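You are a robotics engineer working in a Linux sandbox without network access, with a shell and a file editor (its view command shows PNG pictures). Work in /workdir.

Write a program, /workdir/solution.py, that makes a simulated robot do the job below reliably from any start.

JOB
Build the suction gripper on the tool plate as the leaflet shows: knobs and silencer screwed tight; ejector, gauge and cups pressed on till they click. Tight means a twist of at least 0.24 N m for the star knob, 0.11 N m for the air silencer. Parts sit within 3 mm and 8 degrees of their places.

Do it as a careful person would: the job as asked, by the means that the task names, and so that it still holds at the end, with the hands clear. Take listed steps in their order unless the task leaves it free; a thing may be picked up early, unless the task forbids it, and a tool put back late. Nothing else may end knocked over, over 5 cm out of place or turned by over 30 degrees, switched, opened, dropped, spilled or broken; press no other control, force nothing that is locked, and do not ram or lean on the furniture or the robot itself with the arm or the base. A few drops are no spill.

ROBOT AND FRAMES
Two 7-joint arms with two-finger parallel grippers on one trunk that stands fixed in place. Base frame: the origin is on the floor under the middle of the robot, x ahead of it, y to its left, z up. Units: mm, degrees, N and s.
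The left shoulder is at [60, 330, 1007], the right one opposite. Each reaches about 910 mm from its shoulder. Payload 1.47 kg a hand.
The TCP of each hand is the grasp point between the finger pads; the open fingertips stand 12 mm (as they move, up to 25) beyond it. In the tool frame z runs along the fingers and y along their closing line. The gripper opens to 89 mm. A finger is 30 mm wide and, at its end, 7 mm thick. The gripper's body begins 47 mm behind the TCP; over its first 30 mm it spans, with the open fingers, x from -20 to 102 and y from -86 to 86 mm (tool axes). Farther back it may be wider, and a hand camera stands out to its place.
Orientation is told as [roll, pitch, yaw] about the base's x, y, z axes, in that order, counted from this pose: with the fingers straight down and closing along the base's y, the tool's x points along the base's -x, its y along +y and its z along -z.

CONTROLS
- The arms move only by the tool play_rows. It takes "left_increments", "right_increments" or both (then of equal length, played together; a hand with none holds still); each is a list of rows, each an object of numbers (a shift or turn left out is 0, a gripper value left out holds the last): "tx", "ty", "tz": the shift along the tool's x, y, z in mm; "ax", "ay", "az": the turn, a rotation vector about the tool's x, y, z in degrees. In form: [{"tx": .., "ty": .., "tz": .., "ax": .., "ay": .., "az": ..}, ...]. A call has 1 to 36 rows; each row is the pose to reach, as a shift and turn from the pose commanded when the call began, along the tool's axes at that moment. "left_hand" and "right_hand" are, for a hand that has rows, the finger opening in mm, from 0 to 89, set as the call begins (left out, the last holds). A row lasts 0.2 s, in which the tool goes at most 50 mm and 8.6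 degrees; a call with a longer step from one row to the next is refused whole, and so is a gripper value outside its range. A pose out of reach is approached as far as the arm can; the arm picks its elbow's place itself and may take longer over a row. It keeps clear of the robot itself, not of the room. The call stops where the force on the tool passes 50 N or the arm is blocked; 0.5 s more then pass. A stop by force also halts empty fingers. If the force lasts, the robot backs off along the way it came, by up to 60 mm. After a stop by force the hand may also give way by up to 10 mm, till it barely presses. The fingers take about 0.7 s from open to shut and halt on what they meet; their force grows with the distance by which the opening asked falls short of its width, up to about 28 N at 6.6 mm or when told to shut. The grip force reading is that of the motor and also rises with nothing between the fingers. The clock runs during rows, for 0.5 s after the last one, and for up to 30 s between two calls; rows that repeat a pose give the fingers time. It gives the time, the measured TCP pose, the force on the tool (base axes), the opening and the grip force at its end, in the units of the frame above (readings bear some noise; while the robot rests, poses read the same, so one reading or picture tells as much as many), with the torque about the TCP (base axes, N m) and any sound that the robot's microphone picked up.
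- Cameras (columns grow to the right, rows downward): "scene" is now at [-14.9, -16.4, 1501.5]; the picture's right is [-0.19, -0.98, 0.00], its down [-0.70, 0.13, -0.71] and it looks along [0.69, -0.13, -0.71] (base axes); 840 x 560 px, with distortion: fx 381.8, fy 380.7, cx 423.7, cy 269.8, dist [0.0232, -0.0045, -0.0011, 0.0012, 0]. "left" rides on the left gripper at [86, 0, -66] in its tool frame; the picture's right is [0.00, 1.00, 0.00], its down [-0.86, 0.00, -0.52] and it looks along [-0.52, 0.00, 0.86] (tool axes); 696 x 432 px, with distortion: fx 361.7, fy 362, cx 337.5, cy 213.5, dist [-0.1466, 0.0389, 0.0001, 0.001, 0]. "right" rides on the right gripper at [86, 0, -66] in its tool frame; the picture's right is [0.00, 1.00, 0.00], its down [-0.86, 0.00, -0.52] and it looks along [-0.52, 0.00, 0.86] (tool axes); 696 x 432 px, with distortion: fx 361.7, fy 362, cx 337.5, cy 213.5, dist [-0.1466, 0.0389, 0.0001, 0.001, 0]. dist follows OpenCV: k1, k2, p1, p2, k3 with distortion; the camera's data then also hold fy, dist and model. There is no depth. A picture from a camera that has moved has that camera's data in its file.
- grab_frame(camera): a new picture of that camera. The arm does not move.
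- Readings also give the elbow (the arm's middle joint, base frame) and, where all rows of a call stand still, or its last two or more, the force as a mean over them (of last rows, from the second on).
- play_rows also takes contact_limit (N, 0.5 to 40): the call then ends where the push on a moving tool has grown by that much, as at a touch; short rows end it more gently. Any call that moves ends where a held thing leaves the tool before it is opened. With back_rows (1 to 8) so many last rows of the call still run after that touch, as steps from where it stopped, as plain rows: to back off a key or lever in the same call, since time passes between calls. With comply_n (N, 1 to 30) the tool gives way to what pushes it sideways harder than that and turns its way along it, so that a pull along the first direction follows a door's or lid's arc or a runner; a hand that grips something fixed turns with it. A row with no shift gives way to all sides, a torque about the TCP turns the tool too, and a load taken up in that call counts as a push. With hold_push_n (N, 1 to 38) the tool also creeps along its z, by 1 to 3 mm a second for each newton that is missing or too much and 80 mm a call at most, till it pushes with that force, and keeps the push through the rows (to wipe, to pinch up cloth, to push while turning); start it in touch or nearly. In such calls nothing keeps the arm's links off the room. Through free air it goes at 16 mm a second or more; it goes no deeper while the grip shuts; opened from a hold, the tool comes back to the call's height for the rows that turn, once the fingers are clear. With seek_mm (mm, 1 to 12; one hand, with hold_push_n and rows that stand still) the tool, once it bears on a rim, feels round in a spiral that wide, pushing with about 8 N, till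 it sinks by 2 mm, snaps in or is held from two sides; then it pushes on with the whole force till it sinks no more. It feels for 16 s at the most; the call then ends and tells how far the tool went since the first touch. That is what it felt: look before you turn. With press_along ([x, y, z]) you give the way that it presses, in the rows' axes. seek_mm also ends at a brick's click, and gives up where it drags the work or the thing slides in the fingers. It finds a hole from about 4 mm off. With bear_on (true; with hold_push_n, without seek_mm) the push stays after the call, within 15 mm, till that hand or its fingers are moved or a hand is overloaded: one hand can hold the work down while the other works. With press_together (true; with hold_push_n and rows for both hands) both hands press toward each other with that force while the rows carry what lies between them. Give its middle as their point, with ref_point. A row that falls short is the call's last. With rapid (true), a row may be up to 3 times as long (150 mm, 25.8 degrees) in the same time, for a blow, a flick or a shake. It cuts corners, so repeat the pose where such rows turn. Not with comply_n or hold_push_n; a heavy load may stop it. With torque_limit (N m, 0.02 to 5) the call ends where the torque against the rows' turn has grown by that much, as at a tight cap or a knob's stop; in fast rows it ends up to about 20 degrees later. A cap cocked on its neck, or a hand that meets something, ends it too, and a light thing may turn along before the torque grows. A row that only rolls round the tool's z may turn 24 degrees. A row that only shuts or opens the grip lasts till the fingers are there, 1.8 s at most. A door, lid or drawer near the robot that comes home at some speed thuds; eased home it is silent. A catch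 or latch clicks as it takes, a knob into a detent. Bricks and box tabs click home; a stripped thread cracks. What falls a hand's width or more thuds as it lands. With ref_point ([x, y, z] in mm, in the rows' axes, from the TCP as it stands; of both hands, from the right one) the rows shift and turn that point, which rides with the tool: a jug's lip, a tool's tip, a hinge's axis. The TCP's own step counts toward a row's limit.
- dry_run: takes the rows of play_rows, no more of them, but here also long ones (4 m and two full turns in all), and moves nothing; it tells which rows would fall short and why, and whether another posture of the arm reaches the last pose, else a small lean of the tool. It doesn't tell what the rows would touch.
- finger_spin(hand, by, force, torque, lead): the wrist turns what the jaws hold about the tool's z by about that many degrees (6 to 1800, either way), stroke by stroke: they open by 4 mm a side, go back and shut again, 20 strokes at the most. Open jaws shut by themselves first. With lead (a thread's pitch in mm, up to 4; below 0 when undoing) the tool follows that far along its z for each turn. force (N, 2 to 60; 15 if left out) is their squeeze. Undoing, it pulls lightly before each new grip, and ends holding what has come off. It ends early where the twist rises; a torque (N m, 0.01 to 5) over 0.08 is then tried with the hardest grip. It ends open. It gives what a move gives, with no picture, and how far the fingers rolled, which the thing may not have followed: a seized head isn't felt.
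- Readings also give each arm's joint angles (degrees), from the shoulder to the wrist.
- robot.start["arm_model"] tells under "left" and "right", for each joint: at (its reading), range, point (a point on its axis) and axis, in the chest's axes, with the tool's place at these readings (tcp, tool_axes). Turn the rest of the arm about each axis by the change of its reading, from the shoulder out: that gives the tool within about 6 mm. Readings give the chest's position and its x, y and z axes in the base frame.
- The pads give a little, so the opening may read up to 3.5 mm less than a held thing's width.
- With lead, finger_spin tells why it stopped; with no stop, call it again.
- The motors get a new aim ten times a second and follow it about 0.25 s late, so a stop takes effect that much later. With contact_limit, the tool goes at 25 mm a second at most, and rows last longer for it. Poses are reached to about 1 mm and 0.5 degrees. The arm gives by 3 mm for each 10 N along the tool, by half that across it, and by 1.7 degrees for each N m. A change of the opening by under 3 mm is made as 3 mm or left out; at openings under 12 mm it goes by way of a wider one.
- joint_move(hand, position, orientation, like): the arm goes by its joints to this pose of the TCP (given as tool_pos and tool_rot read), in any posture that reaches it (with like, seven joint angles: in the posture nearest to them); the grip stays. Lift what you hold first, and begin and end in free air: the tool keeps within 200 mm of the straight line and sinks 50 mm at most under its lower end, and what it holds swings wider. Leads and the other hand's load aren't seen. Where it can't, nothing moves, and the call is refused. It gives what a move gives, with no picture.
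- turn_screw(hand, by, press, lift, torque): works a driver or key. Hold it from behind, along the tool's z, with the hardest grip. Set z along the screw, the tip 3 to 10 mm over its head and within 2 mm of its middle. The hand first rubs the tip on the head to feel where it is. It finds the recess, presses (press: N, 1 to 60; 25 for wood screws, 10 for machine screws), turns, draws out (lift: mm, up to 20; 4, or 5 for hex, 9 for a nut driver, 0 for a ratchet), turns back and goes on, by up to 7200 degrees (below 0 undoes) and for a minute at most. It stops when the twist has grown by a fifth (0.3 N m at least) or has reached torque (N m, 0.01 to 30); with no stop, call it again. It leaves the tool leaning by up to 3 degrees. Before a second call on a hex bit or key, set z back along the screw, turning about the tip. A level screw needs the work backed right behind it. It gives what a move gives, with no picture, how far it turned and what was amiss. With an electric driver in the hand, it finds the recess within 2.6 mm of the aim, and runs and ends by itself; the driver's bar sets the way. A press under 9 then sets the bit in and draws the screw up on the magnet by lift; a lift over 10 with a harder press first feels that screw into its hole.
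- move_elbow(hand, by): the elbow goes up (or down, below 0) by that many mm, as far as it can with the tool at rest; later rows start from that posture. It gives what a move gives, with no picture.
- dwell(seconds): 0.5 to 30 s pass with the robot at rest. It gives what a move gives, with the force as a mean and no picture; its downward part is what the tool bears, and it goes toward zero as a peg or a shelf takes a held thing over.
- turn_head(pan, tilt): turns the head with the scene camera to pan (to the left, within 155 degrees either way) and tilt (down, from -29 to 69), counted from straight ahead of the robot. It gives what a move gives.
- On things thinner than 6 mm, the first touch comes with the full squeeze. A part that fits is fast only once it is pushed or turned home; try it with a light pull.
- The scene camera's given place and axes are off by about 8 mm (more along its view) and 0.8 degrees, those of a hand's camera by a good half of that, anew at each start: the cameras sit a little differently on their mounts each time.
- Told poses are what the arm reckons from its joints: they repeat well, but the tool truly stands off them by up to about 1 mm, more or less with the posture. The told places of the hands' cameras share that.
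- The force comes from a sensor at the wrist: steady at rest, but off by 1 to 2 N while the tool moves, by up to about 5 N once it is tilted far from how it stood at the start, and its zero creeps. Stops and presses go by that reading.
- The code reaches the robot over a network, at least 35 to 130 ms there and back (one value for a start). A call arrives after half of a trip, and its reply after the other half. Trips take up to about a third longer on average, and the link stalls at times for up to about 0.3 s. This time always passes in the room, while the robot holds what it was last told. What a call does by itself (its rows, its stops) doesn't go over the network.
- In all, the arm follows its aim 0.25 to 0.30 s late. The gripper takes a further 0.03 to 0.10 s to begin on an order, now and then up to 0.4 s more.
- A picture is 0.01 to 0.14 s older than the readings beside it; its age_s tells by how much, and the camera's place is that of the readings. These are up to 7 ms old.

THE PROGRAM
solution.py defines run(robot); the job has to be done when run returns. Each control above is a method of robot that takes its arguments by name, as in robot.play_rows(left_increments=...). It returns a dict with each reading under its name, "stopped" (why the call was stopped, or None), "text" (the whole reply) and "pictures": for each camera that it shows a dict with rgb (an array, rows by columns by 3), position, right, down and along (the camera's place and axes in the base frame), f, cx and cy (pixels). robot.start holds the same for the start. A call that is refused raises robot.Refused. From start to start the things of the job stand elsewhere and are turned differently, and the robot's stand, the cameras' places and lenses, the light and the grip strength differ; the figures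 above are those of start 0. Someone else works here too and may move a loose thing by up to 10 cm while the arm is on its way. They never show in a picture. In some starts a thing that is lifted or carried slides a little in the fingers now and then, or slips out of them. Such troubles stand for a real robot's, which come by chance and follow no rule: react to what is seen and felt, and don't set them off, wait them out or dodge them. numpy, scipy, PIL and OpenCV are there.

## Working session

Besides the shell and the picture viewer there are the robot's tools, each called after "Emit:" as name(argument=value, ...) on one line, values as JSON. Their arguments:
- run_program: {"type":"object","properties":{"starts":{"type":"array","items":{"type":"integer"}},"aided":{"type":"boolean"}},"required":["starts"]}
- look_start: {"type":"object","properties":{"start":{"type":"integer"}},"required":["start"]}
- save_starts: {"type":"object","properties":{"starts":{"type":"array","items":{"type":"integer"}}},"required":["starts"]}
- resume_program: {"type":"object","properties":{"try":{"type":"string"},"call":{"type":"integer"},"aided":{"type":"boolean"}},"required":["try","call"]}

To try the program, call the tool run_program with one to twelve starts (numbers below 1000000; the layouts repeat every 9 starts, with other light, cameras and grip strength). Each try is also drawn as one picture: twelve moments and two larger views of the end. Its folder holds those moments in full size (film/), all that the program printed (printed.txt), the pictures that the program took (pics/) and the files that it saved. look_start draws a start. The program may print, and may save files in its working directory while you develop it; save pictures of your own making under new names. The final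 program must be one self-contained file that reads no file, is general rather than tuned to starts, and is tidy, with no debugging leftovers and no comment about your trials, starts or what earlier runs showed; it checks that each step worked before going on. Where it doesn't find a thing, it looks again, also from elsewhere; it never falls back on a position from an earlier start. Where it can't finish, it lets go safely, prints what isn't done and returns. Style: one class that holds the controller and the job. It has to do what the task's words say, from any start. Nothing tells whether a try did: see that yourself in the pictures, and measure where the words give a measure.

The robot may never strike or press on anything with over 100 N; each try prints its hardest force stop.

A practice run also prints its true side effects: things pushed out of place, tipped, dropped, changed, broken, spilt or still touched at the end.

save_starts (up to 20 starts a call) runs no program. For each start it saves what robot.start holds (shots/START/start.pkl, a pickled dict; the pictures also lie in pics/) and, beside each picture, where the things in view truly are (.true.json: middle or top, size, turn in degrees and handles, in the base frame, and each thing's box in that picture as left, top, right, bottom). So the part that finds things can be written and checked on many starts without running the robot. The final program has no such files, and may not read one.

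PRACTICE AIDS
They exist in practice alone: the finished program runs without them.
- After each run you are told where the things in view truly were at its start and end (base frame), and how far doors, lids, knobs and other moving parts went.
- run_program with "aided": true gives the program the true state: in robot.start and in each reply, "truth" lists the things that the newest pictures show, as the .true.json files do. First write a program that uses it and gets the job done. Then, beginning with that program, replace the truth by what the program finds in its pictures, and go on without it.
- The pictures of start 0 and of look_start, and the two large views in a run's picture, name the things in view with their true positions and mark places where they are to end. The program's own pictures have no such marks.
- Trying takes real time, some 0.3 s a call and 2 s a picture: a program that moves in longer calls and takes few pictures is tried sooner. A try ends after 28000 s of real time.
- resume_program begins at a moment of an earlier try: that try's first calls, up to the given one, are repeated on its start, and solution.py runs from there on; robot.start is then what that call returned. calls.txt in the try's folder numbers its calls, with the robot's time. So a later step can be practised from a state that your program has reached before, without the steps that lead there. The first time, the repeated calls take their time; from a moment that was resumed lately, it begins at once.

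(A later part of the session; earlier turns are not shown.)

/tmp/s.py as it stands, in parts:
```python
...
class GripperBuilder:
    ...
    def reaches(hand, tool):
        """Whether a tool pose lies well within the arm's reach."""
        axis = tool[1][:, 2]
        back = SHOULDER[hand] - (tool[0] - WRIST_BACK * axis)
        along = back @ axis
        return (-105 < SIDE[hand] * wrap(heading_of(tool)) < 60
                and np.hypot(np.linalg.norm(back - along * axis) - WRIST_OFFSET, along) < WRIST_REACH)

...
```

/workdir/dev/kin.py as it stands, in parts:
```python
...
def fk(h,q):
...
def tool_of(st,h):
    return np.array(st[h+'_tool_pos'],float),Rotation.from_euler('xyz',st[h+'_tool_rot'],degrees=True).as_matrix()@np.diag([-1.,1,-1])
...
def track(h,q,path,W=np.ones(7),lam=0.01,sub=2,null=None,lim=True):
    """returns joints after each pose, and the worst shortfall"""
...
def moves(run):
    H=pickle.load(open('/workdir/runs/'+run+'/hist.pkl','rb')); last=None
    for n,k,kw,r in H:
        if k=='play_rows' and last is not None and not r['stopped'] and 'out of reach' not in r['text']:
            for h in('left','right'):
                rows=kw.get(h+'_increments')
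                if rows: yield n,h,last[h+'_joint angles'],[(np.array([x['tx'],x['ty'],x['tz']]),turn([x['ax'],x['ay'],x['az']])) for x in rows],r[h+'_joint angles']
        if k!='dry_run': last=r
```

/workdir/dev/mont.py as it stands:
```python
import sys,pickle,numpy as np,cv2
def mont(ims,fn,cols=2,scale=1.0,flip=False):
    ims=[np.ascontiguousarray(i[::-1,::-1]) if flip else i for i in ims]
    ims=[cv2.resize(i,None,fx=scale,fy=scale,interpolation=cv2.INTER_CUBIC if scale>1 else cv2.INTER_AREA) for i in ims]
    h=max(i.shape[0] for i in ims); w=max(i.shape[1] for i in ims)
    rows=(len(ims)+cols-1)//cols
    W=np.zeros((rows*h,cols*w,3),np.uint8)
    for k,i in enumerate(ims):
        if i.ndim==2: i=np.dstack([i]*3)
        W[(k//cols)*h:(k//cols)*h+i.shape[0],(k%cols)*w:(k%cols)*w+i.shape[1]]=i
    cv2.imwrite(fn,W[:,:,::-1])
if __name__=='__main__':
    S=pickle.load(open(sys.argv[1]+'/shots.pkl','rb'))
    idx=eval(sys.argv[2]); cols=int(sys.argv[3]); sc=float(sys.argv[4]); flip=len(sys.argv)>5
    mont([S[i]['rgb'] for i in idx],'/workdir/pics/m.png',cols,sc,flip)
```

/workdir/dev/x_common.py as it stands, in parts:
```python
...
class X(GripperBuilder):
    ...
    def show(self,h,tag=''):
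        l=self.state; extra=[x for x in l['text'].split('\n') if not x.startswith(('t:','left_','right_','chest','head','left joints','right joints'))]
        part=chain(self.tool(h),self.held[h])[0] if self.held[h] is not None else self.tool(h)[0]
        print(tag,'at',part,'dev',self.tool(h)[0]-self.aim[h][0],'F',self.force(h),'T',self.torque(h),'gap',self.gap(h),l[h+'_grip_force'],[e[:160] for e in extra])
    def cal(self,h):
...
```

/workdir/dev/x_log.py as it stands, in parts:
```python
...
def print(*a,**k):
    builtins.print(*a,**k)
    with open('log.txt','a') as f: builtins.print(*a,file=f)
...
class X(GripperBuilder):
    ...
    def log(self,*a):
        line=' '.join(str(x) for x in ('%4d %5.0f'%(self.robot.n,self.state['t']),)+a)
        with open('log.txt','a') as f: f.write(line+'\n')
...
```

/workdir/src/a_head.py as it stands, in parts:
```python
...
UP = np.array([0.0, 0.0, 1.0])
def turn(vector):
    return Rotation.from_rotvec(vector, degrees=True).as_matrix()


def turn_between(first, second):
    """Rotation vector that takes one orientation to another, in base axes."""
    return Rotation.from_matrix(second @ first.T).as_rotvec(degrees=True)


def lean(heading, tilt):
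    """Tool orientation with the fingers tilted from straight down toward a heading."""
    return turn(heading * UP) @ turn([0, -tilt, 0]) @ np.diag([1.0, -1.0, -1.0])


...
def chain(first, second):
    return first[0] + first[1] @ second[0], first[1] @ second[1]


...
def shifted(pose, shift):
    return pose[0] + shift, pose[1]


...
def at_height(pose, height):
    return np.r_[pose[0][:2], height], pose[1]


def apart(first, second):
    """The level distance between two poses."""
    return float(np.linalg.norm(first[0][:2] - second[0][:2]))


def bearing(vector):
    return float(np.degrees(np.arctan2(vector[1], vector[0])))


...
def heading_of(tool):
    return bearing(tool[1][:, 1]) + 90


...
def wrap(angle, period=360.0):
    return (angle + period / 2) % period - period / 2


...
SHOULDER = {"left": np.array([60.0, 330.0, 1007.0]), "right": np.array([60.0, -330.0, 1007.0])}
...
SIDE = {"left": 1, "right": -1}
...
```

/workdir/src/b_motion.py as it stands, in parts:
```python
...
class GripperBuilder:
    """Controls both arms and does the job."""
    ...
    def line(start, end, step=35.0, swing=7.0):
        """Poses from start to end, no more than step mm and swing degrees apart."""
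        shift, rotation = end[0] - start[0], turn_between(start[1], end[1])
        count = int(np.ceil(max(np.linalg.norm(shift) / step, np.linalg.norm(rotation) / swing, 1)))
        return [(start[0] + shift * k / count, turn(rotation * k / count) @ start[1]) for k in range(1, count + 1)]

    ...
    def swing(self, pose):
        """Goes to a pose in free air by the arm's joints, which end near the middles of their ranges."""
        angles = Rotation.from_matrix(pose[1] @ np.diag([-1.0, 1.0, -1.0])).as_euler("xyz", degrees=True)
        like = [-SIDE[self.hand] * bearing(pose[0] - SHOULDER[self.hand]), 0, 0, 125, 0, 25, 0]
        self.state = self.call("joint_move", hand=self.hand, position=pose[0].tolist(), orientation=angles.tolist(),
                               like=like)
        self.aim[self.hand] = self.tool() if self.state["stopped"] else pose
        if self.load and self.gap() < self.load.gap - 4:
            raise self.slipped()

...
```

```bash
cd /workdir; for s in 1 2 3 5 6 7 8; do echo "--- $s"; grep -E "SWING|refused|out of reach|thud|Trouble" runs/028_start$s/log.txt | cut -c1-200; done; python3 - <<'E'
import pickle
M=pickle.load(open('/workdir/shots/0/start.pkl','rb'))['arm_model']
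for h in M:
    print(h)
    for k,v in M[h].items(): print(' ',k,v)
E
```

```text
--- 1
   1     4    SWING left [  66  -12  -35  112   -7   79 -147] [  0 -14  -2 137   2  26  -4] [ 442.7  136.3 1064.4] [ 560.3  349.4 1009.8] None by run
   2     7    SWING right [  75  -41  -42  122  -26   90 -139] [ -3 -14   0 137   3  26  -5] [ 390.3 -248.1 1078.8] [ 559.8 -350.3 1009.2] None by run
Trouble: a part slipped out of the fingers.
 594  1063    ! ['right hand out of reach, approached as far as the arm can: row 1 (row 1: joint 5, 7 at its end (1 is at the shoulder); short by 12.0 mm and 1.0 degrees)'] [ 637.8 -197.7  930.4] by u
 595  1067    SWING right [  15   11   -2  120  175   10 -175] [103 -46 -90 127  16  18 -77] [ 637.8 -197.7  930.4] [ 620.1 -194.7 1000.4] None by handle
Trouble: a part slipped out of the fingers.
 645  1129    SWING right [ 132  -29  -96  107  117  -42 -127] [ 132  -29  -96  107  117  -42 -127] [ 600.  -218.3 1000.6] [ 600.  -218.4 1000.7] None by bring
Trouble: a move was refused (it found no way there; nothing moved).
 659  1150    SWING right [ 139  -36  -99   97  122  -53 -136] [ 17  -4  -6 130  -2  21   1] [ 600.  -225.  1000.6] [ 600.7 -225.2 1000. ] None by view_of
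--- 2
   1     4    SWING left [  49  -14  -10  108   -3   86 -141] [ -1 -14  -1 137   2  26  -4] [ 381.6   88.7 1113.9] [ 560.7  350.2 1010. ] None by run
   2     7    SWING right [  80  -33  -47  122  -24   83 -139] [ -2 -14   0 137   3  26  -5] [ 413.9 -206.5 1052.9] [ 560.4 -349.9 1010. ] None by run
 294   511    ! ['left hand out of reach, approached as far as the arm can: row 2 (row 2: the arm is stretched; short by 24.0 mm and 0.0 degrees)'] [636.7 -19.8 887.4] by unwind travel
 297   515    SWING left [   4   47   65   68  118  -58 -144] [   4   47   65   68  118  -58 -144] [ 600.   -20.7 1000.6] [ 599.7  -20.7 1000.2] None by bring
Trouble: a move was refused (it found no way there; nothing moved).
 325   553    ! ['left hand out of reach, approached as far as the arm can: row 2 (row 2: the arm is stretched; short by 13.0 mm and 0.0 degrees)'] [636.2 -19.9 899.7] by unwind travel
 328   557    SWING left [   9   44   55   65  128  -56 -149] [   9   44   55   65  128  -56 -149] [ 600.   -20.7 1000.6] [ 599.9  -20.8 1001. ] None by bring
Trouble: a move was refused (it found no way there; nothing moved).
 334   567    SWING left [ -51   24   72  100  136  -43 -143] [ -51   24   72  100  136  -43 -143] [ 600.   319.3 1000.6] [ 599.8  319.2 1000.9] None by set_down
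Trouble: a move was refused (it found no way there; nothing moved).
 335   569    ! ['heard: thud'] [ 599.9  319.2 1000.8] by let_go recover
 342   580    SWING left [ -64   18   81  107  143  -42 -147] [ 15 -14 -14 140  -8  21   6] [ 560.7  319.5 1000.6] [ 560.2  319.7 1000.4] None by view_of
--- 3
   1     4    SWING left [  42  -10  -14  116   -2   74 -151] [ -1 -14  -1 137   3  26  -5] [ 441.4  139.2 1036.4] [ 560.1  350.5 1009.8] None by run
   2     7    SWING right [  75  -42  -39  117  -25   97 -140] [ -1 -14  -2 137   2  26  -4] [ 381.4 -262.  1115.1] [ 560.3 -350.3 1010.1] None by run
Trouble: a part slipped out of the fingers.
 232   334    SWING left [  68   12  -92  114 -144  -31  146] [  4 -15 -16 144 -17  10  15] [ 558.7  420.7 1000.2] [ 558.5  421.  1000.1] None by handle
Trouble: a part slipped out of the fingers.
 418   712    SWING left [-93  26 104 130 -54  30  39] [  7  -2   1 129  -2  18   3] [ 600.   254.4 1000.2] [ 619.9  254.3 1000.3] None by handle
 803  1403    SWING right [ -88  -26   58  129 -120  -39  122] [  3 -25 -12 153 -25  13  23] [ 512.  -382.4  999.7] [ 512.  -382.3  999.7] None by handle
 840  1460    SWING right [-59 -15  75 132  40  14 -28] [-18   1  29 124  44  26 -64] [ 600.  -189.5  999.7] [ 620.1 -189.9  999.6] None by pick_up
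--- 5
   1     4    SWING left [  51  -18  -13  115   -4   83 -141] [ -1 -14  -2 137   2  26  -4] [ 376.9  106.8 1087.1] [ 559.3  350.1 1009.6] None by run
   2     7    SWING right [  77  -38  -42  118  -24   91 -139] [  0 -14  -2 137   2  26  -4] [ 399.3 -234.2 1095.5] [ 560.2 -350.  1010. ] None by run
 111   153    SWING right [ -98   36  110  121  117  -54 -123] [-18 -23   0 148   0  22   0] [ 494.4 -474.4 1000.5] [ 494.5 -474.5 1000.1] None by view_of
 327   552    ! ['left hand out of reach, approached as far as the arm can: row 2 (row 2: the arm is stretched; short by 9.0 mm and 0.0 degrees)'] [636.2 -18.4 902.2] by unwind travel
 330   557    SWING left [   6   46   61   67  122  -57 -146] [   6   46   61   67  122  -57 -146] [ 600.   -20.4 1000. ] [599.6 -21.1 999.4] None by bring
Trouble: a move was refused (it found no way there; nothing moved).
 336   569    SWING left [ 31 -14 -38 138 -23  20  17] [ 13 -12 -21 138   8  19 -19] [ 573.   396.4 1000. ] [573.  396.2 999.6] None by set_down
 352   592    SWING left [ 24 -13 -32 138 -18  19  13] [ 14 -12 -22 138   9  19 -20] [ 573.9  396.9 1000. ] [573.9 396.3 999.6] None by handle
 360   605    SWING left [ 21 -12 -28 138 -15  19  11] [ 14 -12 -22 138   9  19 -20] [ 574.2  396.4 1000. ] [ 575.1  396.4 1000. ] None by pick_up
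 373   625    ! ['left hand out of reach, approached as far as the arm can: row 2 (row 2: the arm is stretched; short by 13.0 mm and 0.0 degrees)'] [636.  -19.2 898.3] by unwind travel
 376   629    SWING left [  10   43   52   65  131  -54 -150] [  10   43   52   65  131  -54 -150] [ 600.   -20.4 1000. ] [ 600.5  -21.  1000.4] None by bring
Trouble: a move was refused (it found no way there; nothing moved).
 382   641    SWING left [ 18 -12 -26 138 -14  19  10] [ 13 -12 -21 138   9  19 -20] [ 573.6  396.1 1000. ] [ 573.3  395.7 1000.2] None by set_down
 401   667    SWING left [ 32 -14 -40 137 -23  20  17] [ 15 -12 -23 137   9  19 -20] [ 574.6  395.9 1000. ] [ 574.3  396.3 1000.2] None by pick_up
 414   686    ! ['left hand out of reach, approached as far as the arm can: row 2 (row 2: the arm is stretched; short by 22.0 mm and 0.0 degrees)'] [636.2 -19.5 888.6] by unwind travel
 417   690    SWING left [  13   41   44   64  138  -52 -154] [  13   41   44   64  138  -52 -154] [ 600.   -20.3 1000. ] [ 599.4  -20.5 1000.7] None by bring
Trouble: a move was refused (it found no way there; nothing moved).
 423   702    SWING left [  4 -12 -12 138  -7  18   5] [ 14 -12 -22 138   9  19 -20] [ 574.3  395.9 1000. ] [ 574.6  395.8 1000.3] None by set_down
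 442   728    SWING left [ 34 -14 -42 137 -25  20  18] [ 15 -12 -23 138   9  19 -20] [ 574.8  396.1 1000. ] [ 574.9  395.7 1000.3] None by pick_up
 452   746    ! ['left hand out of reach, approached as far as the arm can: row 2 (row 2: the arm is stretched; short by 16.0 mm and 0.0 degrees)'] [636.6 -19.  895.8] by unwind travel
 455   750    SWING left [   2   53   75   68  109  -64 -141] [   2   53   75   68  109  -64 -141] [ 600.   -20.3 1000. ] [599.1 -21.3 999.5] None by bring
Trouble: a move was refused (it found no way there; nothing moved).
 475   781    SWING left [ -52   11   54  104  159  -36 -162] [-31 -12  25 138 -10  19  23] [ 572.8  394.6 1000. ] [572.6 394.6 999.7] None by pick_up
Trouble: a part slipped out of the fingers.
 726  1263    SWING right [ 118   34 -113  138   68   28  -49] [  8 -13  -1 144  11  10 -13] [ 567.5 -274.5 1000.5] [ 567.5 -274.4 1000.4] None by pick_up
 752  1304    SWING right [  92  -25  -63  127  119  -39 -122] [ -3 -23  10 151  25  12 -24] [ 524.5 -285.5 1000.5] [ 524.6 -285.1 1000. ] None by handle
 768  1322    SWING right [  87  -22  -61  126  124  -36 -125] [  87  -22  -61  126  124  -36 -125] [ 524.2 -285.2 1000.5] [ 523.7 -285.3 1000.4] None by bring
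Trouble: a move was refused (it found no way there; nothing moved).
 774  1330    SWING right [  71  -13  -53  122  146  -30 -146] [  71  -13  -53  122  146  -30 -146] [ 524.2 -284.8 1000.5] [ 524.  -285.  1000.6] None by set_down
Trouble: a move was refused (it found no way there; nothing moved).
 775  1331    ! ['heard: thud'] [ 524.1 -284.9 1000.6] by let_go recover
 782  1342    SWING right [  73  -19  -52  124  145  -40 -145] [  5 -31   1 154   0  24   0] [ 480.5 -289.5 1000.5] [ 480.4 -289.8 1000. ] None by view_of
 799  1362    SWING right [  0 -14  -6 144  -5  10   4] [ -7 -14   1 144 -13  10  15] [ 566.8 -377.4 1000.5] [ 566.9 -377.7 1000.3] None by handle
 807  1376    SWING right [-117   34  114  138  -69   29   49] [ -7 -14   1 144 -14  10  17] [ 566.2 -377.1 1000.5] [ 565.7 -376.8 1000.8] None by pick_up
 833  1420    SWING right [-101   18  114  135  -48   17   36] [  6  -8   8 138 -12  10  15] [ 579.1 -192.  1000.5] [ 579.1 -192.1 1001.2] None by handle
 841  1432    SWING right [-29 -11  46 138  28  11 -21] [  6  -8   9 139 -11  10  15] [ 579.1 -191.8 1000.5] [ 579.4 -191.4 1000.6] None by pick_up
 867  1473    SWING right [ -78   35  104  137 -124   22   97] [-52 -56  85 136   9  18  60] [ 531.8  -84.5 1000.5] [ 531.4  -84.3 1000.6] None by handle
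 893  1517    SWING right [-111   38  122  153 -160   31  133] [-63 -58  80 164 -10 -42  64] [ 519.2 -206.4 1000.5] [ 519.2 -206.5 1000.3] None by handle
 901  1528    SWING right [-89 -67  81 160 -29 -78  74] [-63 -58  80 164 -10 -42  64] [ 519.2 -206.4 1000.5] [ 519.6 -206.7 1000.8] None by pick_up
 925  1564    SWING right [-116   26  128  143  -55   20   40] [ 20 -17  -7 147 -20  11  21] [ 535.9 -207.5 1000.5] [ 535.9 -207.3 1000.6] None by handle
 933  1578    SWING right [-101   38  117  141  -70   31   50] [ 21 -17  -8 147 -20  11  21] [ 535.9 -207.7 1000.5] [ 535.5 -207.7 1000.7] None by pick_up
 953  1610    SWING right [-126   13  114  134  -38   14   28] [-14  -2   4 133   0  10   0] [ 600.  -428.3 1000.5] [ 620.1 -428.5 1000.6] None by handle
--- 6
   1     4    SWING left [-25   9 -15  83   2  89 140] [ -1 -14  -1 137   3  26  -5] [ 465.6  649.3 1111.2] [ 559.8  349.7 1009.9] None by run
   2     7    SWING right [-30 -16 -16 113  -4  82 136] [ -2 -14  -1 138   3  26  -5] [ 329.2 -626.7 1084.3] [ 559.4 -350.1 1009.3] None by run
 559  1001    SWING right [-53 -22  67 136  56  20 -42] [ 52 -12 -39 138  20  14 -36] [ 576.6 -207.2 1000.2] [ 576.3 -207.2  999.9] None by handle
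 567  1012    SWING right [ 126   22 -112  135   55   19  -40] [ 53 -11 -39 137  20  14 -37] [ 579.3 -206.2 1000.2] [ 579.5 -206.  1000.9] None by pick_up
 585  1036    SWING right [ 122   19 -116  133   39   24  -29] [  8  -8  -2 136   6  18  -9] [ 588.  -270.  1000.2] [ 588.3 -270.3 1000.5] None by pick_up
 761  1271    SWING right [ 101   22 -116  137   53   18  -39] [-10 -11  -9 141 -13  10  13] [ 560.8 -486.5 1000.2] [ 560.5 -486.6  999.9] None by handle
 769  1283    SWING right [ -8 -11 -10 142 -11   9   8] [-10 -11  -8 141 -12   9  12] [ 559.8 -488.  1000.2] [ 560.  -488.6 1000.2] None by pick_up
--- 7
   1     4    SWING left [  20   -1    6  110    0   71 -153] [ -4 -14   2 137   4  26  -5] [ 480.3  116.3 1016. ] [ 559.9  350.  1009.5] None by run
   2     7    SWING right [  77  -37  -45  125  -26   84 -138] [ -1 -14  -1 137   2  26  -4] [ 403.3 -226.6 1049.2] [ 560.4 -350.  1009.9] None by run
  86   116    SWING right [-21 -10  41 148 -42 -20  40] [-40 -34  71 143 -28   3  69] [ 509.6  -59.8 1000.1] [509.9 -60.6 999.9] None by survey
  94   132    SWING right [-91 -35  80 133 -70 -38  85] [ 99 -35 -86 134  17   5 -63] [ 600.  -209.8 1000.1] [ 620.2 -209.8  999.3] None by survey
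 122   176    SWING left [-41  35 100 135  69 -42 -82] [-43 -34  78 138 -27   7  72] [ 509.8   20.4 1000.4] [ 510.2   20.4 1001.2] None by survey
 130   191    SWING left [-88 -33  82 131 -71 -36  87] [-74  40  86 133 -26   1 -24] [ 600.   170.4 1000.4] [620.  170.5 999.9] None by survey
Trouble: the arm did not slide home.
 810  1372    SWING right [ -35   11   60  109  144  -24 -145] [ 82 -13 -68 133  38  15 -64] [ 598.7 -200.8 1000.1] [ 598.8 -200.9 1000.1] None by handle
 852  1421    SWING right [ 126  -26  -95  109  121  -40 -129] [ 126  -26  -95  109  121  -40 -129] [ 595.8 -256.3 1000.1] [ 596.1 -255.8 1000. ] None by bring
Trouble: a move was refused (it found no way there; nothing moved).
 866  1441    SWING right [ 123  -26  -92  108  131  -46 -138] [ 21 -14 -13 139  -8  21   6] [ 560.1 -256.5 1000.1] [ 559.8 -256.5  999.9] None by view_of
 916  1513    SWING right [ -48   11   72  109  150  -30 -152] [ 16 -11  -3 141 -13  10  15] [ 569.2 -205.5 1000.1] [ 569.4 -206.1 1000.1] None by handle
 924  1526    SWING right [-93  33 109 135 -69  29  49] [ 16 -11  -3 141 -13  10  15] [ 568.9 -205.9 1000.1] [ 569.2 -206.3 1000.3] None by pick_up
1036  1670    SWING right [-42 -10  50 137  26  11 -19] [  2  -4   3 133 -17  10  20] [ 600.  -273.3 1000.1] [ 619.8 -273.4 1000.6] None by pick_up
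--- 8
   1     4    SWING left [  28   -6    2  109    0   76 -150] [ -2 -14  -1 137   3  26  -5] [ 450.7  104.1 1051.6] [ 560.2  349.9 1009.5] None by run
   2     7    SWING right [ 102  -43  -69  117  -40   84 -135] [ -3 -14   0 137   3  26  -5] [ 481.8 -240.  1007.6] [ 560.  -350.  1009.2] None by run
 708  1256    SWING right [ -23   18   60  105  130  -28 -133] [ -23   18   60  105  130  -28 -133] [ 600.  -119.9 1000. ] [ 599.5 -119.5  999.8] None by bring
Trouble: a move was refused (it found no way there; nothing moved).
 713  1260    SWING right [ -25   18   62  105  130  -28 -135] [ -25   18   62  105  130  -28 -135] [ 600.  -119.9 1000. ] [ 599.  -119.6  999.9] None by set_down
Trouble: a move was refused (it found no way there; nothing moved).
 714  1261    ! ['heard: thud'] [ 598.9 -119.5 1000.1] by let_go recover
 721  1273    SWING right [ -21   24   62   98  131  -38 -138] [ 50   4 -30 125 -23  14  31] [ 600. -118. 1000.] [ 620.4 -118.   999.8] None by regain
 744  1306    SWING right [ -79   32  103  136 -126   19  101] [-52 -42  77 142 -28   1  77] [ 543.7  -96.  1000. ] [ 543.5  -95.5 1000.1] None by handle
 796  1380    SWING right [ 124   38 -122  144   68   30  -49] [ 15 -21 -15 150 -25  12  22] [ 535.  -309.9 1000. ] [ 534.9 -309.5 1000.3] None by handle
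 853  1461    SWING right [-58 -16  68 134  44  15 -31] [  5  -3   3 133   7  10  -8] [ 600.  -252.1 1000. ] [ 620.6 -251.9 1000.2] None by handle
left
  at [39.42, -14.21, -14.06, 122.56, -3.61, 71.31, -153.07]
  range [[-175.0, 175.0], [-116.0, 118.0], [-175.0, 175.0], [-3.0, 181.0], [-175.0, 175.0], [-95.0, 178.0], [-175.0, 175.0]]
  point [[60.0, 330.0, 0.0], [60.0, 330.0, 0.0], [4.5, 375.7, 284.0], [50.7, 354.2, 296.5], [364.2, 200.3, 259.8], [364.2, 200.3, 259.8], [431.9, 165.9, 162.8]]
  axis [[0.0, 0.0, -1.0], [0.635, 0.7725, 0.0], [0.1896, -0.1558, -0.9694], [0.4342, 0.8989, -0.0596], [-0.8443, 0.4291, 0.321], [0.4531, 0.8915, 0.0], [0.0005, -0.0003, 1.0]]
  slides [False, False, False, False, False, False, False]
  tcp [431.8, 165.9, 13.0]
  tool_axes [[-1.0, 0.0002, 0.0005], [0.0002, 1.0, 0.0003], [-0.0005, 0.0003, -1.0]]
right
  at [-9.49, -18.08, -32.47, 110.07, -9.6, 85.39, 140.15]
  range [[-175.0, 175.0], [-116.0, 118.0], [-175.0, 175.0], [-3.0, 181.0], [-175.0, 175.0], [-95.0, 178.0], [-175.0, 175.0]]
  point [[60.0, -330.0, 0.0], [60.0, -330.0, 0.0], [-29.7, -315.0, 278.5], [7.2, -349.7, 292.3], [265.5, -582.5, 341.0], [265.5, -582.5, 341.0], [323.9, -631.3, 244.0]]
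  axis [[0.0, 0.0, 1.0], [0.165, 0.9863, 0.0], [-0.3061, 0.0512, 0.9506], [0.6425, 0.7479, 0.1666], [0.7649, -0.6392, -0.0802], [0.6413, 0.7673, 0.0004], [0.0004, 0.0002, -1.0]]
  slides [False, False, False, False, False, False, False]
  tcp [324.0, -631.2, 94.2]
  tool_axes [[-1.0, 0.0006, -0.0004], [0.0006, 1.0, 0.0002], [0.0004, 0.0002, -1.0]]
```

```bash
cd /workdir; cat dev/off.py; cat > dev/t25.py <<'E'
from kin import *
h='left'; q0=np.array([0,-14,0,137,0,26,0.])
print('natural j6 (j2) for r (rows) and tilt (cols)')
for z in (780,860,940):
    print('z',z)
    for r in (400,450,500,550,600,650,700,750):
        row=[]
        for t in (0,15,30,45,60):
            p0=fk(h,q0)[0]; goal=(np.array([60+r,330,z*1.]),lean(0,t))
            out,ok=track(h,q0,GripperBuilder.line(p0,goal),sub=1)
            row.append('%4.0f(%4.0f)'%(out[-1][5],out[-1][1]) if ok else '    --    ')
        print(r,*row)
E
cd dev; python3 t25.py
```

```text
import sys,pickle,json,glob,time,copy; sys.path.insert(0,'/workdir/dev')
from mont import mont
exec(''.join(open(f).read() for f in sorted(glob.glob('/workdir/src/[a-y]_*.py'))))
np.set_printoptions(precision=2,suppress=True,linewidth=170)
def shots(run): return pickle.load(open('/workdir/runs/'+run+'/shots.pkl','rb'))
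class FakeRobot:
    Refused=RuntimeError
    start={h+k:v for h in('left','right') for k,v in(('_tool_pos',[0,0,0]),('_tool_rot',[0,0,0]))}
def at(s):
    j=GripperBuilder(FakeRobot()); j.mount=s['mount']; j.plates=s['plates']; j.hand=s['cam']; j.load=copy.deepcopy(s['load'])
    j.loose=[Thing(*t) if isinstance(t,tuple) else Thing(t.name,t.pose) for t in s['loose']]; j.fitted=list(s['fitted']); j.aim={s['cam']:s['tool']}; j.tumbled=set(s.get('tumbled',()))
    j.state={s['cam']+'_finger_gap':s['gap']}
    rgb=cv2.imdecode(s['jpg'],1)[:,:,::-1]
    v=j.make_view(s['cam'],dict(s,rgb=rgb),s['tool'],s['gap']); v.rgb=rgb
    return j,v
def canvas(v,sc=2): return cv2.resize((255*np.clip(v.image/1.7,0,1)**0.7).astype(np.uint8),None,fx=sc,fy=sc,interpolation=cv2.INTER_CUBIC)
def dots(im,px,sc,col,r=0):
    for a in px:
        x,y=((a+.5)*sc-.5).round().astype(int)
        if 0<=x<im.shape[1] and 0<=y<im.shape[0]: cv2.circle(im,(int(x),int(y)),r,col,-1)
def proj(j,v,P): return j.pixels(v,j.flatten(j.camera(v),np.atleast_2d(P)))
def draw(j,v,items,sc=2,im=None):
    im=canvas(v,sc) if im is None else im
    for model,pose in items:
        for sp,a,n,p in j.outline(v,model,pose): dots(im,a,sc,(255,0,255),1 if sc>2 else 0)
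    return im
natural j6 (j2) for r (rows) and tilt (cols)
z 780
400   29(   8)    5(   4)  -24(   9)  -57(  24)  -89(  45)
450   32(  15)    8(  11)  -20(  14)  -50(  26)  -79(  43)
500   36(  22)   12(  18)  -15(  19)  -43(  28)  -71(  42)
550   41(  30)   16(  25)  -10(  25)  -37(  32)  -63(  43)
600   47(  38)   21(  32)   -5(  31)  -31(  36)  -56(  46)
650   54(  48)   27(  39)    1(  37)  -25(  41)  -49(  49)
700   65(  61)   34(  48)    7(  44)  -18(  46)  -42(  54)
750     --       44(  60)   15(  52)  -11(  53)  -34(  59)
z 860
400   43(  -4)   22( -11)   -3( -13)  -34(  -4)  -72(  18)
450   45(   5)   23(  -2)   -2(  -4)  -32(   3)  -65(  20)
500   48(  13)   25(   6)   -0(   4)  -29(  10)  -58(  23)
550   51(  22)   28(  14)    2(  12)  -25(  16)  -52(  26)
600   56(  31)   32(  22)    6(  19)  -20(  22)  -47(  30)
650   63(  41)   37(  31)   11(  27)  -15(  28)  -41(  35)
700   74(  56)   43(  41)   16(  35)  -10(  35)  -35(  41)
750     --       52(  53)   23(  44)   -4(  43)  -28(  47)
z 940
400   58( -11)   39( -22)   18( -29)   -8( -29)  -43( -15)
450   58(  -2)   38( -11)   15( -17)  -11( -16)  -43(  -5)
500   60(   7)   38(  -2)   15(  -7)  -12(  -7)  -41(   3)
550   63(  17)   40(   7)   16(   2)  -10(   2)  -38(   9)
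600   68(  27)   43(  16)   18(  10)   -8(  10)  -35(  16)
650   74(  38)   47(  25)   22(  19)   -4(  18)  -30(  23)
700   93(  64)   53(  36)   26(  28)    0(  26)  -25(  30)
750     --       64(  51)   32(  38)    5(  34)  -20(  37)
```

```bash
cd /workdir; cat > dev/seq.py <<'E'
from kin import *
def sequences(run):
    """per hand: list of (kind, loaded, poses) ; kind 'travel' (only the goal counts) or 'fixed'"""
    H=pickle.load(open('/workdir/runs/'+run+'/hist.pkl','rb')); last=None; S={'left':[],'right':[]}; dry=-9
    for i,(n,k,kw,r) in enumerate(H):
        if k=='dry_run': dry=i; continue
        if k=='play_rows' and last is not None:
            nxt=[x[1] for x in H[i+1:i+5]]
            unw='joint_move' in nxt and 'dry_run' not in nxt[:nxt.index('joint_move')] and i-dry>1
            for h in S:
                rows=kw.get(h+'_increments')
                if not rows or unw or len(S[h])==0 and n<3: continue
                p0=tool_of(last,h); P=[chain(p0,(np.array([x['tx'],x['ty'],x['tz']]),turn([x['ax'],x['ay'],x['az']]))) for x in rows]
                end=tool_of(r,h); loaded=r[h+'_grip_force']>8 if h+'_grip_force' in r else False
                if r['stopped'] or 'out of reach' in r['text']: P=GripperBuilder.line(p0,end)
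                moved=apart(p0,end)>3 or np.linalg.norm(turn_between(p0[1],end[1]))>3
                if i-dry<=2 and moved and len(rows)>3: S[h].append(('travel',loaded,max(p[0][2] for p in P),end,n)); dry=-9 
                elif np.linalg.norm(p0[0]-end[0])>4 or moved: S[h].append(('fixed',loaded,None,[P[k] for k in range(len(P)) if k%2==1][:-1]+[end],n))
        last=r
    return S
def tilt(p): return np.degrees(np.arctan2(p[1][2,0],-p[1][2,2]))*-1 if False else np.degrees(np.arccos(-p[1][2,2]))*np.sign((p[1][:,2]@turn(heading_of(p)*UP)[:,0]))
def dense(a,poses):
    out=[a]
    for p in poses: out+=GripperBuilder.line(out[-1],p,35,8)
    return out[1:]
def nat(h,p): return np.array([-SIDE[h]*bearing(p[0]-SHOULDER[h]),0,0,125,0,25,0.])
def natural(h,p):
    q=np.array([0,-14,0,137,0,26,0.]); p0=fk(h,q)[0]
    mid=(np.r_[p[0][:2],max(p[0][2],900)],lean(heading_of(p),15))
    return track(h,q,dense(p0,[(p0[0],lean(0,15)),mid,(mid[0],p[1]),p]),sub=1)[0][-1]
def simulate(run,policy,reset=None,verbose=False):
    st=Counter()
    for h,S in sequences(run).items():
        q=np.array([0,-14,0,137,0,26,0.]); cur=fk(h,q)[0]; was=False
        for kind,loaded,top,P,n in S:
            if kind=='travel':
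                st['travel']+=1
                path=dense(cur,policy(h,cur,P,top,q)); end=P
                if reset and not loaded:
                    w=reset(h,q,cur,path)
                    if w: st['reset']+=1; q=natural(h,P); cur=P; continue
            else:
                path=dense(cur,P); end=P[-1]
            st['rows']+=len(path)
            out,ok=track(h,q,path,sub=1); q1=out[-1]
            if not ok:
                st['fail %s %s'%(kind,'L' if loaded else 'E')]+=1
                if verbose: print(run,h,n,kind,loaded,'FAIL',np.round(q).astype(int),np.round(q1).astype(int),end[0],'%.0f %.0f'%(wrap(heading_of(end)),tilt(end)))
                q1=natural(h,end)
            q=q1; cur=end
    return st
def direct(h,a,b,top,q): return [at_height(a,max(top,a[0][2])),at_height(b,max(top,b[0][2])),b]
def lowtilt(T,z=0,far=0):
    def f(h,a,b,top,q):
        top=max(top,a[0][2],b[0][2],z)
        if apart(a,b)<15 and abs(wrap(heading_of(a)-heading_of(b)))<12: return direct(h,a,b,top,q)
        def low(p):
            t=min(tilt(p),T)
            while t<tilt(p) and not GripperBuilder.reaches(h,(at_height(p,top)[0],lean(heading_of(p),t))): t+=3
            return at_height(p,top)[0],lean(heading_of(p),t)
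        return [at_height(a,top),low(a),low(b),at_height(b,top),b]
    return f
def square(h,a,b,top,q):
    top=max(top,a[0][2],b[0][2])
    sq=lambda p:(at_height(p,top)[0],lean(bearing(p[0]-SHOULDER[h]),tilt(p)))
    return [at_height(a,top),sq(a),sq(b),at_height(b,top),b]
E
cat > dev/t26.py <<'E'
from seq import *
from multiprocessing import Pool
runs=['028_start%d'%k for k in (1,3,5,6,7,8)]
POL={'direct':direct,'square':square,'low15':lowtilt(15),'low20':lowtilt(20),'low10':lowtilt(10),'low15z':lowtilt(15,920)}
def f(name):
    t=time.time(); st=Counter()
    for r in runs: st+=simulate(r,POL[name])
    return name,dict(sorted(st.items())),round(time.time()-t)
with Pool(2) as p:
    for x in p.imap(f,POL): print(x,flush=True)
E
cd dev; OMP_NUM_THREADS=1 OPENBLAS_NUM_THREADS=1 python3 t26.py
```

```text
('direct', {'fail fixed E': 88, 'fail fixed L': 103, 'fail travel E': 13, 'fail travel L': 18, 'rows': 18203, 'travel': 448}, 16)
('square', {'fail fixed E': 59, 'fail fixed L': 71, 'fail travel E': 15, 'fail travel L': 17, 'rows': 19924, 'travel': 448}, 17)
('low15', {'fail fixed E': 58, 'fail fixed L': 64, 'fail travel E': 10, 'fail travel L': 8, 'rows': 20884, 'travel': 448}, 18)
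('low20', {'fail fixed E': 58, 'fail fixed L': 64, 'fail travel E': 8, 'fail travel L': 9, 'rows': 20235, 'travel': 448}, 17)
('low10', {'fail fixed E': 30, 'fail fixed L': 31, 'fail travel E': 9, 'fail travel L': 7, 'rows': 21060, 'travel': 448}, 17)
('low15z', {'fail fixed E': 2, 'fail travel E': 5, 'fail travel L': 8, 'rows': 21175, 'travel': 448}, 16)
```

```bash
cd /workdir/dev; cat > t27.py <<'E'
from seq import *
for r in ['028_start%d'%k for k in (1,3,5,6,7,8)]: simulate(r,lowtilt(15,920),verbose=True)
print()
simulate('028_start3',lowtilt(15),verbose=True)
E
OMP_NUM_THREADS=1 python3 t27.py | head -60; python3 - <<'E'
import pickle,numpy as np
H=pickle.load(open('/workdir/runs/028_start3/hist.pkl','rb'))
for n,k,kw,r in H:
    if k=='play_rows' and 'torque_limit' in kw and n%5==0:
        h='left' if 'left_increments' in kw else 'right'; print(n,h,np.round(r[h+'_joint angles']).astype(int),r[h+'_elbow'])
E
```

```text
028_start1 right 14 travel False FAIL [  19   32    1   97 -115   -4  112] [ 31  70 -82  12 -99 -81 173] [ 759.7 -300.1  985.3] 0 33
028_start1 right 561 travel True FAIL [ -25   37   13  107 -131    4  123] [ 31  74 -86  23 -96 -89 165] [634.6  74.  909.7] 40 40
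028_start3 left 422 fixed False FAIL [-112   -4  120  131    9   13   -5] [-158  -22  175  125   75   -5  -64] [625.3 254.7 832.5] -6 35
028_start3 right 14 travel False FAIL [  19   32    0   96 -114   -5  111] [ 30  70 -82  12 -99 -81 172] [ 758.9 -300.2  984.8] 0 33
028_start3 right 767 travel True FAIL [ 51  33 -45 152 -26 -41  35] [ 175  -61 -109   61  110  -67 -144] [773.2  72.9 910.4] 30 40
028_start3 right 818 travel True FAIL [-145  -32  135  156  -21  -43   34] [  25   74   76   15  103  -89 -161] [633.3  73.8 910.2] 30 40
028_start5 left 413 travel True FAIL [  -9   24    6  123  132    3 -140] [  24   74   75   13   98  -91 -140] [637.4 -20.  860.9] 7 35
028_start5 left 451 travel True FAIL [  -9   24    6  123  133    3 -140] [  23   74   75   14   98  -91 -139] [636.8 -20.5 861.3] 7 35
028_start5 right 929 fixed False FAIL [-142   14  151  147  -46    7   41] [-164  -12  175  129 -159    1  160] [ 536.5 -207.7  830.8] 10 40
028_start5 right 1118 travel True FAIL [ 148  -52 -152   93  -92    8   68] [ 175  -56 -117   73  -54   65   20] [636.1  73.7 919.3] 40 40
028_start6 right 693 travel True FAIL [  46   24  -24  127  155   10 -146] [  13   74   76   14  104  -87 -167] [ 775.3 -117.2  911. ] 10 40
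028_start7 right 14 travel False FAIL [  22   32   -3   96 -112   -5  110] [ 40  70 -88  29 -94 -80 165] [ 758.9 -299.5  985.1] 0 33
028_start8 right 14 travel False FAIL [  27   30   -9   98 -105   -8  105] [ 31  70 -82  12 -99 -81 174] [ 759.6 -299.8  985.2] 0 33
028_start8 right 588 travel True FAIL [ -71   42   66  143 -141   26  105] [-149  -70  167   14 -167  -82  175] [635.7  74.  909.6] 40 40
028_start8 right 789 travel False FAIL [-46  46  17 146 -60 -69 -15] [  -7   14    6  103 -175  -49  160] [ 495.5 -309.7  936.8] 2 33

028_start3 left 265 travel True FAIL [-133  -40  129  144  -46  -50   42] [-139  -78   85   31  -99  -73  175] [775.5 -21.2 860.1] 13 40
028_start3 left 267 fixed True FAIL [ 28  74   1  14 -10  81  40] [ 28 118 -10  -3 -21 104  39] [774.3 -21.1 846.4] 13 40
028_start3 left 271 fixed True FAIL [ 28  73   1  15 -10  80  40] [ 28 118 -10  -3 -21 103  39] [775.3 -20.6 841.7] 12 40
028_start3 left 272 fixed True FAIL [ 28  73   1  15 -10  80  40] [ 28 118 -10  -3 -21 104  39] [776.  -20.8 846.6] 12 40
028_start3 left 273 fixed True FAIL [ 28  74   1  14 -10  80  39] [ 28 118 -10  -3 -21 103  39] [776.  -20.2 840.8] 12 40
028_start3 left 275 fixed True FAIL [ 28  74   1  14 -10  80  39] [ 28 118  -7  -3 -18 105  30] [778.2 -15.8 840.8] -65 40
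028_start3 left 276 fixed False FAIL [ 20  73  12  16  -3  80 -37] [ 37 118  26  -3  10 108 -47] [775.8 -20.5 833.4] 13 40
028_start3 left 278 fixed True FAIL [ 28  74   1  14 -10  81  40] [ 28 118  -7  -3 -18 104  31] [777.8 -15.1 833.1] -64 40
028_start3 left 279 fixed False FAIL [ 20  71  12  20  -3  77 -36] [ 37 118  25  -3  10 106 -47] [775.7 -20.3 833.2] 13 40
028_start3 left 281 fixed True FAIL [ 28  74   1  14 -10  81  40] [ 28 118  -7  -3 -18 104  31] [778.1 -15.7 833. ] -64 40
028_start3 left 282 fixed False FAIL [ 20  73  12  16  -3  79 -37] [ 37 118  26  -3  10 107 -47] [775.9 -19.4 833.1] 13 40
028_start3 left 284 fixed True FAIL [ 28  73   1  14 -10  80  40] [ 28 118  -7  -3 -18 104  31] [778.1 -15.7 832.8] -64 40
028_start3 left 285 fixed False FAIL [ 20  73  12  16  -3  79 -37] [ 37 118  26  -3  10 107 -47] [775.3 -19.8 834.1] 13 40
028_start3 left 287 fixed True FAIL [ 28  73   1  15 -10  81  40] [ 28 118  -7  -3 -18 104  31] [778.1 -15.3 833.2] -64 40
028_start3 left 288 fixed False FAIL [ 20  72  12  17  -3  79 -36] [ 37 118  26  -3  10 107 -47] [775.8 -19.9 832.8] 13 40
028_start3 left 290 fixed True FAIL [ 28  74   1  14 -10  81  40] [ 28 118  -7  -3 -18 104  31] [778.  -15.5 832.7] -64 40
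028_start3 left 291 fixed False FAIL [ 20  72  12  18  -3  78 -36] [ 37 118  26  -3  10 106 -47] [775.4 -19.7 832.6] 13 40
028_start3 left 293 fixed True FAIL [ 28  73   1  15 -10  80  40] [ 28 118  -7  -3 -18 104  31] [778.2 -15.2 832.6] -65 40
028_start3 left 294 fixed False FAIL [ 20  73  12  16  -3  80 -37] [ 37 118  26  -3  10 107 -48] [775.4 -20.  832.6] 13 40
028_start3 left 296 fixed True FAIL [ 28  73   1  15 -10  80  40] [ 28 118  -7  -3 -18 104  31] [778.  -15.2 832.4] -64 40
028_start3 left 297 fixed False FAIL [ 20  71  12  19  -3  78 -36] [ 37 118  26  -3  10 106 -48] [775.2 -19.7 832.9] 12 40
028_start3 left 299 fixed True FAIL [ 28  73   1  15 -10  80  40] [ 28 118  -7  -3 -18 104  31] [777.7 -14.8 832.6] -64 40
028_start3 left 300 fixed False FAIL [ 20  71  12  20  -3  78 -37] [ 37 118  26  -3  10 106 -48] [775.9 -19.3 832.1] 13 40
028_start3 left 302 fixed True FAIL [ 28  73   1  14 -10  80  40] [ 28 118  -7  -3 -18 104  31] [778.  -15.6 832.1] -64 40
028_start3 left 303 fixed False FAIL [ 20  72  12  17  -3  79 -36] [ 37 118  26  -3  10 107 -47] [776.1 -20.  832.3] 13 40
028_start3 left 305 fixed True FAIL [ 28  74   1  14 -10  81  40] [ 28 118  -7  -3 -18 104  31] [777.8 -15.  832.1] -64 40
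028_start3 left 306 fixed False FAIL [ 20  71  12  20  -3  78 -37] [ 37 118  25  -3  10 106 -47] [775.9 -19.5 832.7] 13 40
028_start3 left 308 fixed True FAIL [ 28  74   1  14 -10  81  40] [ 28 118  -7  -3 -18 104  31] [778.2 -15.4 832.4] -64 40
028_start3 left 309 fixed False FAIL [ 20  73  12  16  -3  79 -37] [ 37 118  26  -3  10 107 -47] [775.2 -20.3 832.3] 13 40
028_start3 left 311 fixed True FAIL [ 28  73   1  14 -10  81  40] [ 28 118  -7  -3 -18 104  31] [778.  -15.  832.3] -65 40
028_start3 left 312 fixed False FAIL [ 20  72  12  17  -3  79 -37] [ 37 118  26  -3  10 106 -48] [775.2 -20.1 832. ] 13 40
028_start3 left 314 fixed True FAIL [ 28  73   1  14 -10  81  40] [ 28 118  -7  -3 -19 104  31] [778.  -14.9 832.4] -64 40
028_start3 left 315 fixed False FAIL [ 20  71  12  19  -3  78 -37] [ 37 118  26  -3  10 106 -48] [775.7 -19.7 832.3] 13 40
028_start3 left 317 fixed True FAIL [ 28  74   1  14 -10  81  40] [ 28 118  -7  -3 -18 104  31] [777.9 -15.5 832.2] -64 40
028_start3 left 318 fixed False FAIL [ 20  72  12  18  -3  79 -37] [ 37 118  26  -3  10 107 -48] [775.7 -19.6 831.7] 13 40
028_start3 left 320 fixed True FAIL [ 28  74   1  14 -10  81  40] [ 28 118  -7  -3 -19 104  31] [778.2 -15.4 831.9] -64 40
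028_start3 left 321 fixed False FAIL [ 20  73  12  16  -3  79 -37] [ 37 118  26  -3  10 107 -48] [775.5 -19.6 832.8] 13 40
028_start3 left 323 fixed True FAIL [ 28  73   1  15 -10  80  40] [ 28 118  -7  -3 -18 104  31] [777.9 -15.2 831.9] -65 40
028_start3 left 324 fixed False FAIL [ 20  72  12  17  -3  79 -37] [ 37 118  26  -3  10 107 -48] [775.5 -20.5 832.3] 13 40
028_start3 left 326 fixed True FAIL [ 28  74   1  14 -10  81  40] [ 28 118  -7  -3 -18 104  31] [778.  -15.2 832. ] -64 40
028_start3 left 327 fixed False FAIL [ 20  71  12  20  -3  77 -36] [ 37 118  26  -3  10 106 -47] [775.3 -20.4 832. ] 13 40
028_start3 left 329 fixed True FAIL [ 28  73   1  15 -10  80  40] [ 28 118  -7  -3 -18 104  31] [777.9 -15.4 831.6] -64 40
028_start3 left 330 fixed False FAIL [ 20  72  12  18  -3  78 -37] [ 37 118  26  -3  10 106 -48] [776.  -19.7 832.1] 13 40
028_start3 left 332 fixed True FAIL [ 28  74   1  14 -10  81  40] [ 28 118  -7  -3 -18 104  31] [777.9 -15.5 831.7] -64 40
275 left [ 20  59   1  60  44  39 -74] [320.9, 232.0, 1112.0]
290 left [ 18  60   6  60  38  37 -71] [325.0, 240.1, 1108.0]
305 left [ 17  60   7  60  38  36 -72] [326.0, 242.0, 1108.1]
320 left [ 14  60  12  60  32  35 -69] [328.9, 249.9, 1107.0]
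335 left [ 15  60  11  60  33  35 -70] [328.0, 248.0, 1107.1]
350 left [ 14  60  13  61  31  34 -69] [329.0, 252.1, 1106.9]
450 left [ -9  44  41 102  -1  18 -51] [294.1, 331.0, 1191.1]
465 left [ -9  44  41 102  -2  18 -51] [294.9, 330.8, 1189.8]
480 left [ -8  44  40 102   1  18 -52] [294.0, 328.9, 1190.9]
495 left [ -8  44  41 102   0  18 -52] [294.9, 328.9, 1189.9]
510 left [ -8  44  40 102   1  18 -53] [294.0, 328.1, 1190.0]
525 left [ 60  38 -29 108  14   5  15] [191.1, 154.0, 1208.0]
570 left [ 10  49  22  78  17  31 -60] [306.0, 266.1, 1162.0]
585 left [ 10  49  22  78  18  31 -60] [306.1, 265.0, 1161.0]Exception ignored on flushing sys.stdout:
BrokenPipeError: [Errno 32] Broken pipe
```

```bash
cd /workdir/dev; cat > t28.py <<'E'
from seq import *
from multiprocessing import Pool
G=GripperBuilder
def case(seed):
    R=np.random.default_rng(seed); h='left' if R.random()<.5 else 'right'; s=SIDE[h]
    while True:
        p=np.array([R.uniform(490,760),s*R.uniform(110,520),765.]); t=R.choice([35,40,40,45,25,55]) 
        dl=lambda:R.normal(0,8) if R.random()<.45 else R.uniform(-90,90)
        d=dl(); d0=d if R.random()<.7 else dl(); b=bearing(p-SHOULDER[h])
        pick=(p,lean(b+d,t)); look=(p+85*UP,lean(b+d0,t))
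        q=np.array([R.choice([640,780]),R.choice([-117,77,-20]),0.]); q[2]=820 if q[1]==-20 else 850
        bq=bearing(q-SHOULDER[h]); place=(q,lean(bq+R.choice([0,0,38,-30,30]),t))
        if all(G.reaches(h,x) for x in (pick,look,place,shifted(place,50*UP))): return h,look,pick,place
def leg(a,b,za,zb,via=()):
    return [at_height(a,za)]+list(via)+[at_height(b,zb),b]
def hub(h,z,t,x=650,y=230): p=np.array([x,y*SIDE[h],z]); return p,lean(bearing(p-SHOULDER[h]),t)
def pol_direct(h,a,b,top): return leg(a,b,top,top)
def pol_hub(t,x=650,y=230):
    def f(h,a,b,top):
        if apart(a,b)<15 and abs(wrap(heading_of(a)-heading_of(b)))<12: return leg(a,b,top,top)
        return leg(a,b,top,top,[hub(h,top,t,x,y)])
    return f
def pol_low(T,z=0): return lambda h,a,b,top: lowtilt(T,z)(h,a,b,top,None)
def pol_sq(h,a,b,top): return square(h,a,b,top,None)
POL={'direct':pol_direct,'hub35':pol_hub(35),'hub15':pol_hub(15),'hub0':pol_hub(0),'low15':pol_low(15),'low0':pol_low(0),'square':pol_sq}
def one(pol,seed):
    h,look,pick,place=case(seed); q=np.array([0,-14,0,137,0,26,0.]); cur=fk(h,q)[0]; log=[]
    for goal,top in ((look,1010),(shifted(pick,60*UP),850),(pick,None),(shifted(place,40*UP),890),(place,None)):
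        if top==1010: P=pol(h,cur,goal,1010)
        else: P=pol(h,cur,goal,top) if top else [goal]
        out,ok=track(h,q,dense(cur,P),sub=1); q=out[-1]; cur=goal; log.append(q)
        if not ok: return len(log),log
    return 0,log
def f(name):
    Rr=[one(POL[name],s) for s in range(300)]
    Q=np.abs([l[-1] for k,l in Rr if k==0])
    return name,dict(Counter(k for k,l in Rr)),'j5 at place p50/90/99',np.percentile(Q[:,4],[50,90,99]).round(),'j3',np.percentile(Q[:,2],[50,90,99]).round(),[s for s,(k,l) in enumerate(Rr) if k][:12]
if __name__=='__main__':
  with Pool(2) as p:
    for x in p.imap(f,POL): print(*x,flush=True)
E
OMP_NUM_THREADS=1 OPENBLAS_NUM_THREADS=1 python3 t28.py
```

```text
direct {0: 276, 4: 22, 2: 2} j5 at place p50/90/99 [ 50. 113. 175.] j3 [ 24.  54. 128.] [14, 25, 37, 57, 67, 92, 127, 135, 137, 143, 149, 181]
hub35 {0: 273, 4: 23, 2: 4} j5 at place p50/90/99 [ 33.  68. 119.] j3 [20. 52. 63.] [14, 25, 36, 57, 67, 83, 86, 92, 99, 107, 127, 130]
hub15 {0: 286, 4: 12, 2: 2} j5 at place p50/90/99 [ 23.  68. 113.] j3 [ 15.  49. 129.] [36, 57, 67, 83, 130, 138, 143, 173, 189, 210, 214, 234]
hub0 {0: 285, 4: 11, 2: 4} j5 at place p50/90/99 [ 22.  61. 108.] j3 [ 14.  51. 135.] [25, 45, 57, 83, 129, 138, 143, 180, 210, 214, 234, 236]
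low15 {0: 282, 2: 4, 4: 14} j5 at place p50/90/99 [23. 59. 99.] j3 [ 14.  50. 123.] [45, 57, 60, 100, 123, 127, 129, 138, 140, 143, 173, 180]
low0 {0: 286, 4: 11, 2: 3} j5 at place p50/90/99 [20. 56. 98.] j3 [ 14.  50. 124.] [57, 60, 123, 127, 129, 138, 143, 180, 210, 214, 234, 248]
square {0: 263, 4: 35, 2: 2} j5 at place p50/90/99 [ 29.  72. 117.] j3 [20. 55. 95.] [10, 14, 25, 30, 32, 38, 60, 80, 83, 88, 103, 107]
```

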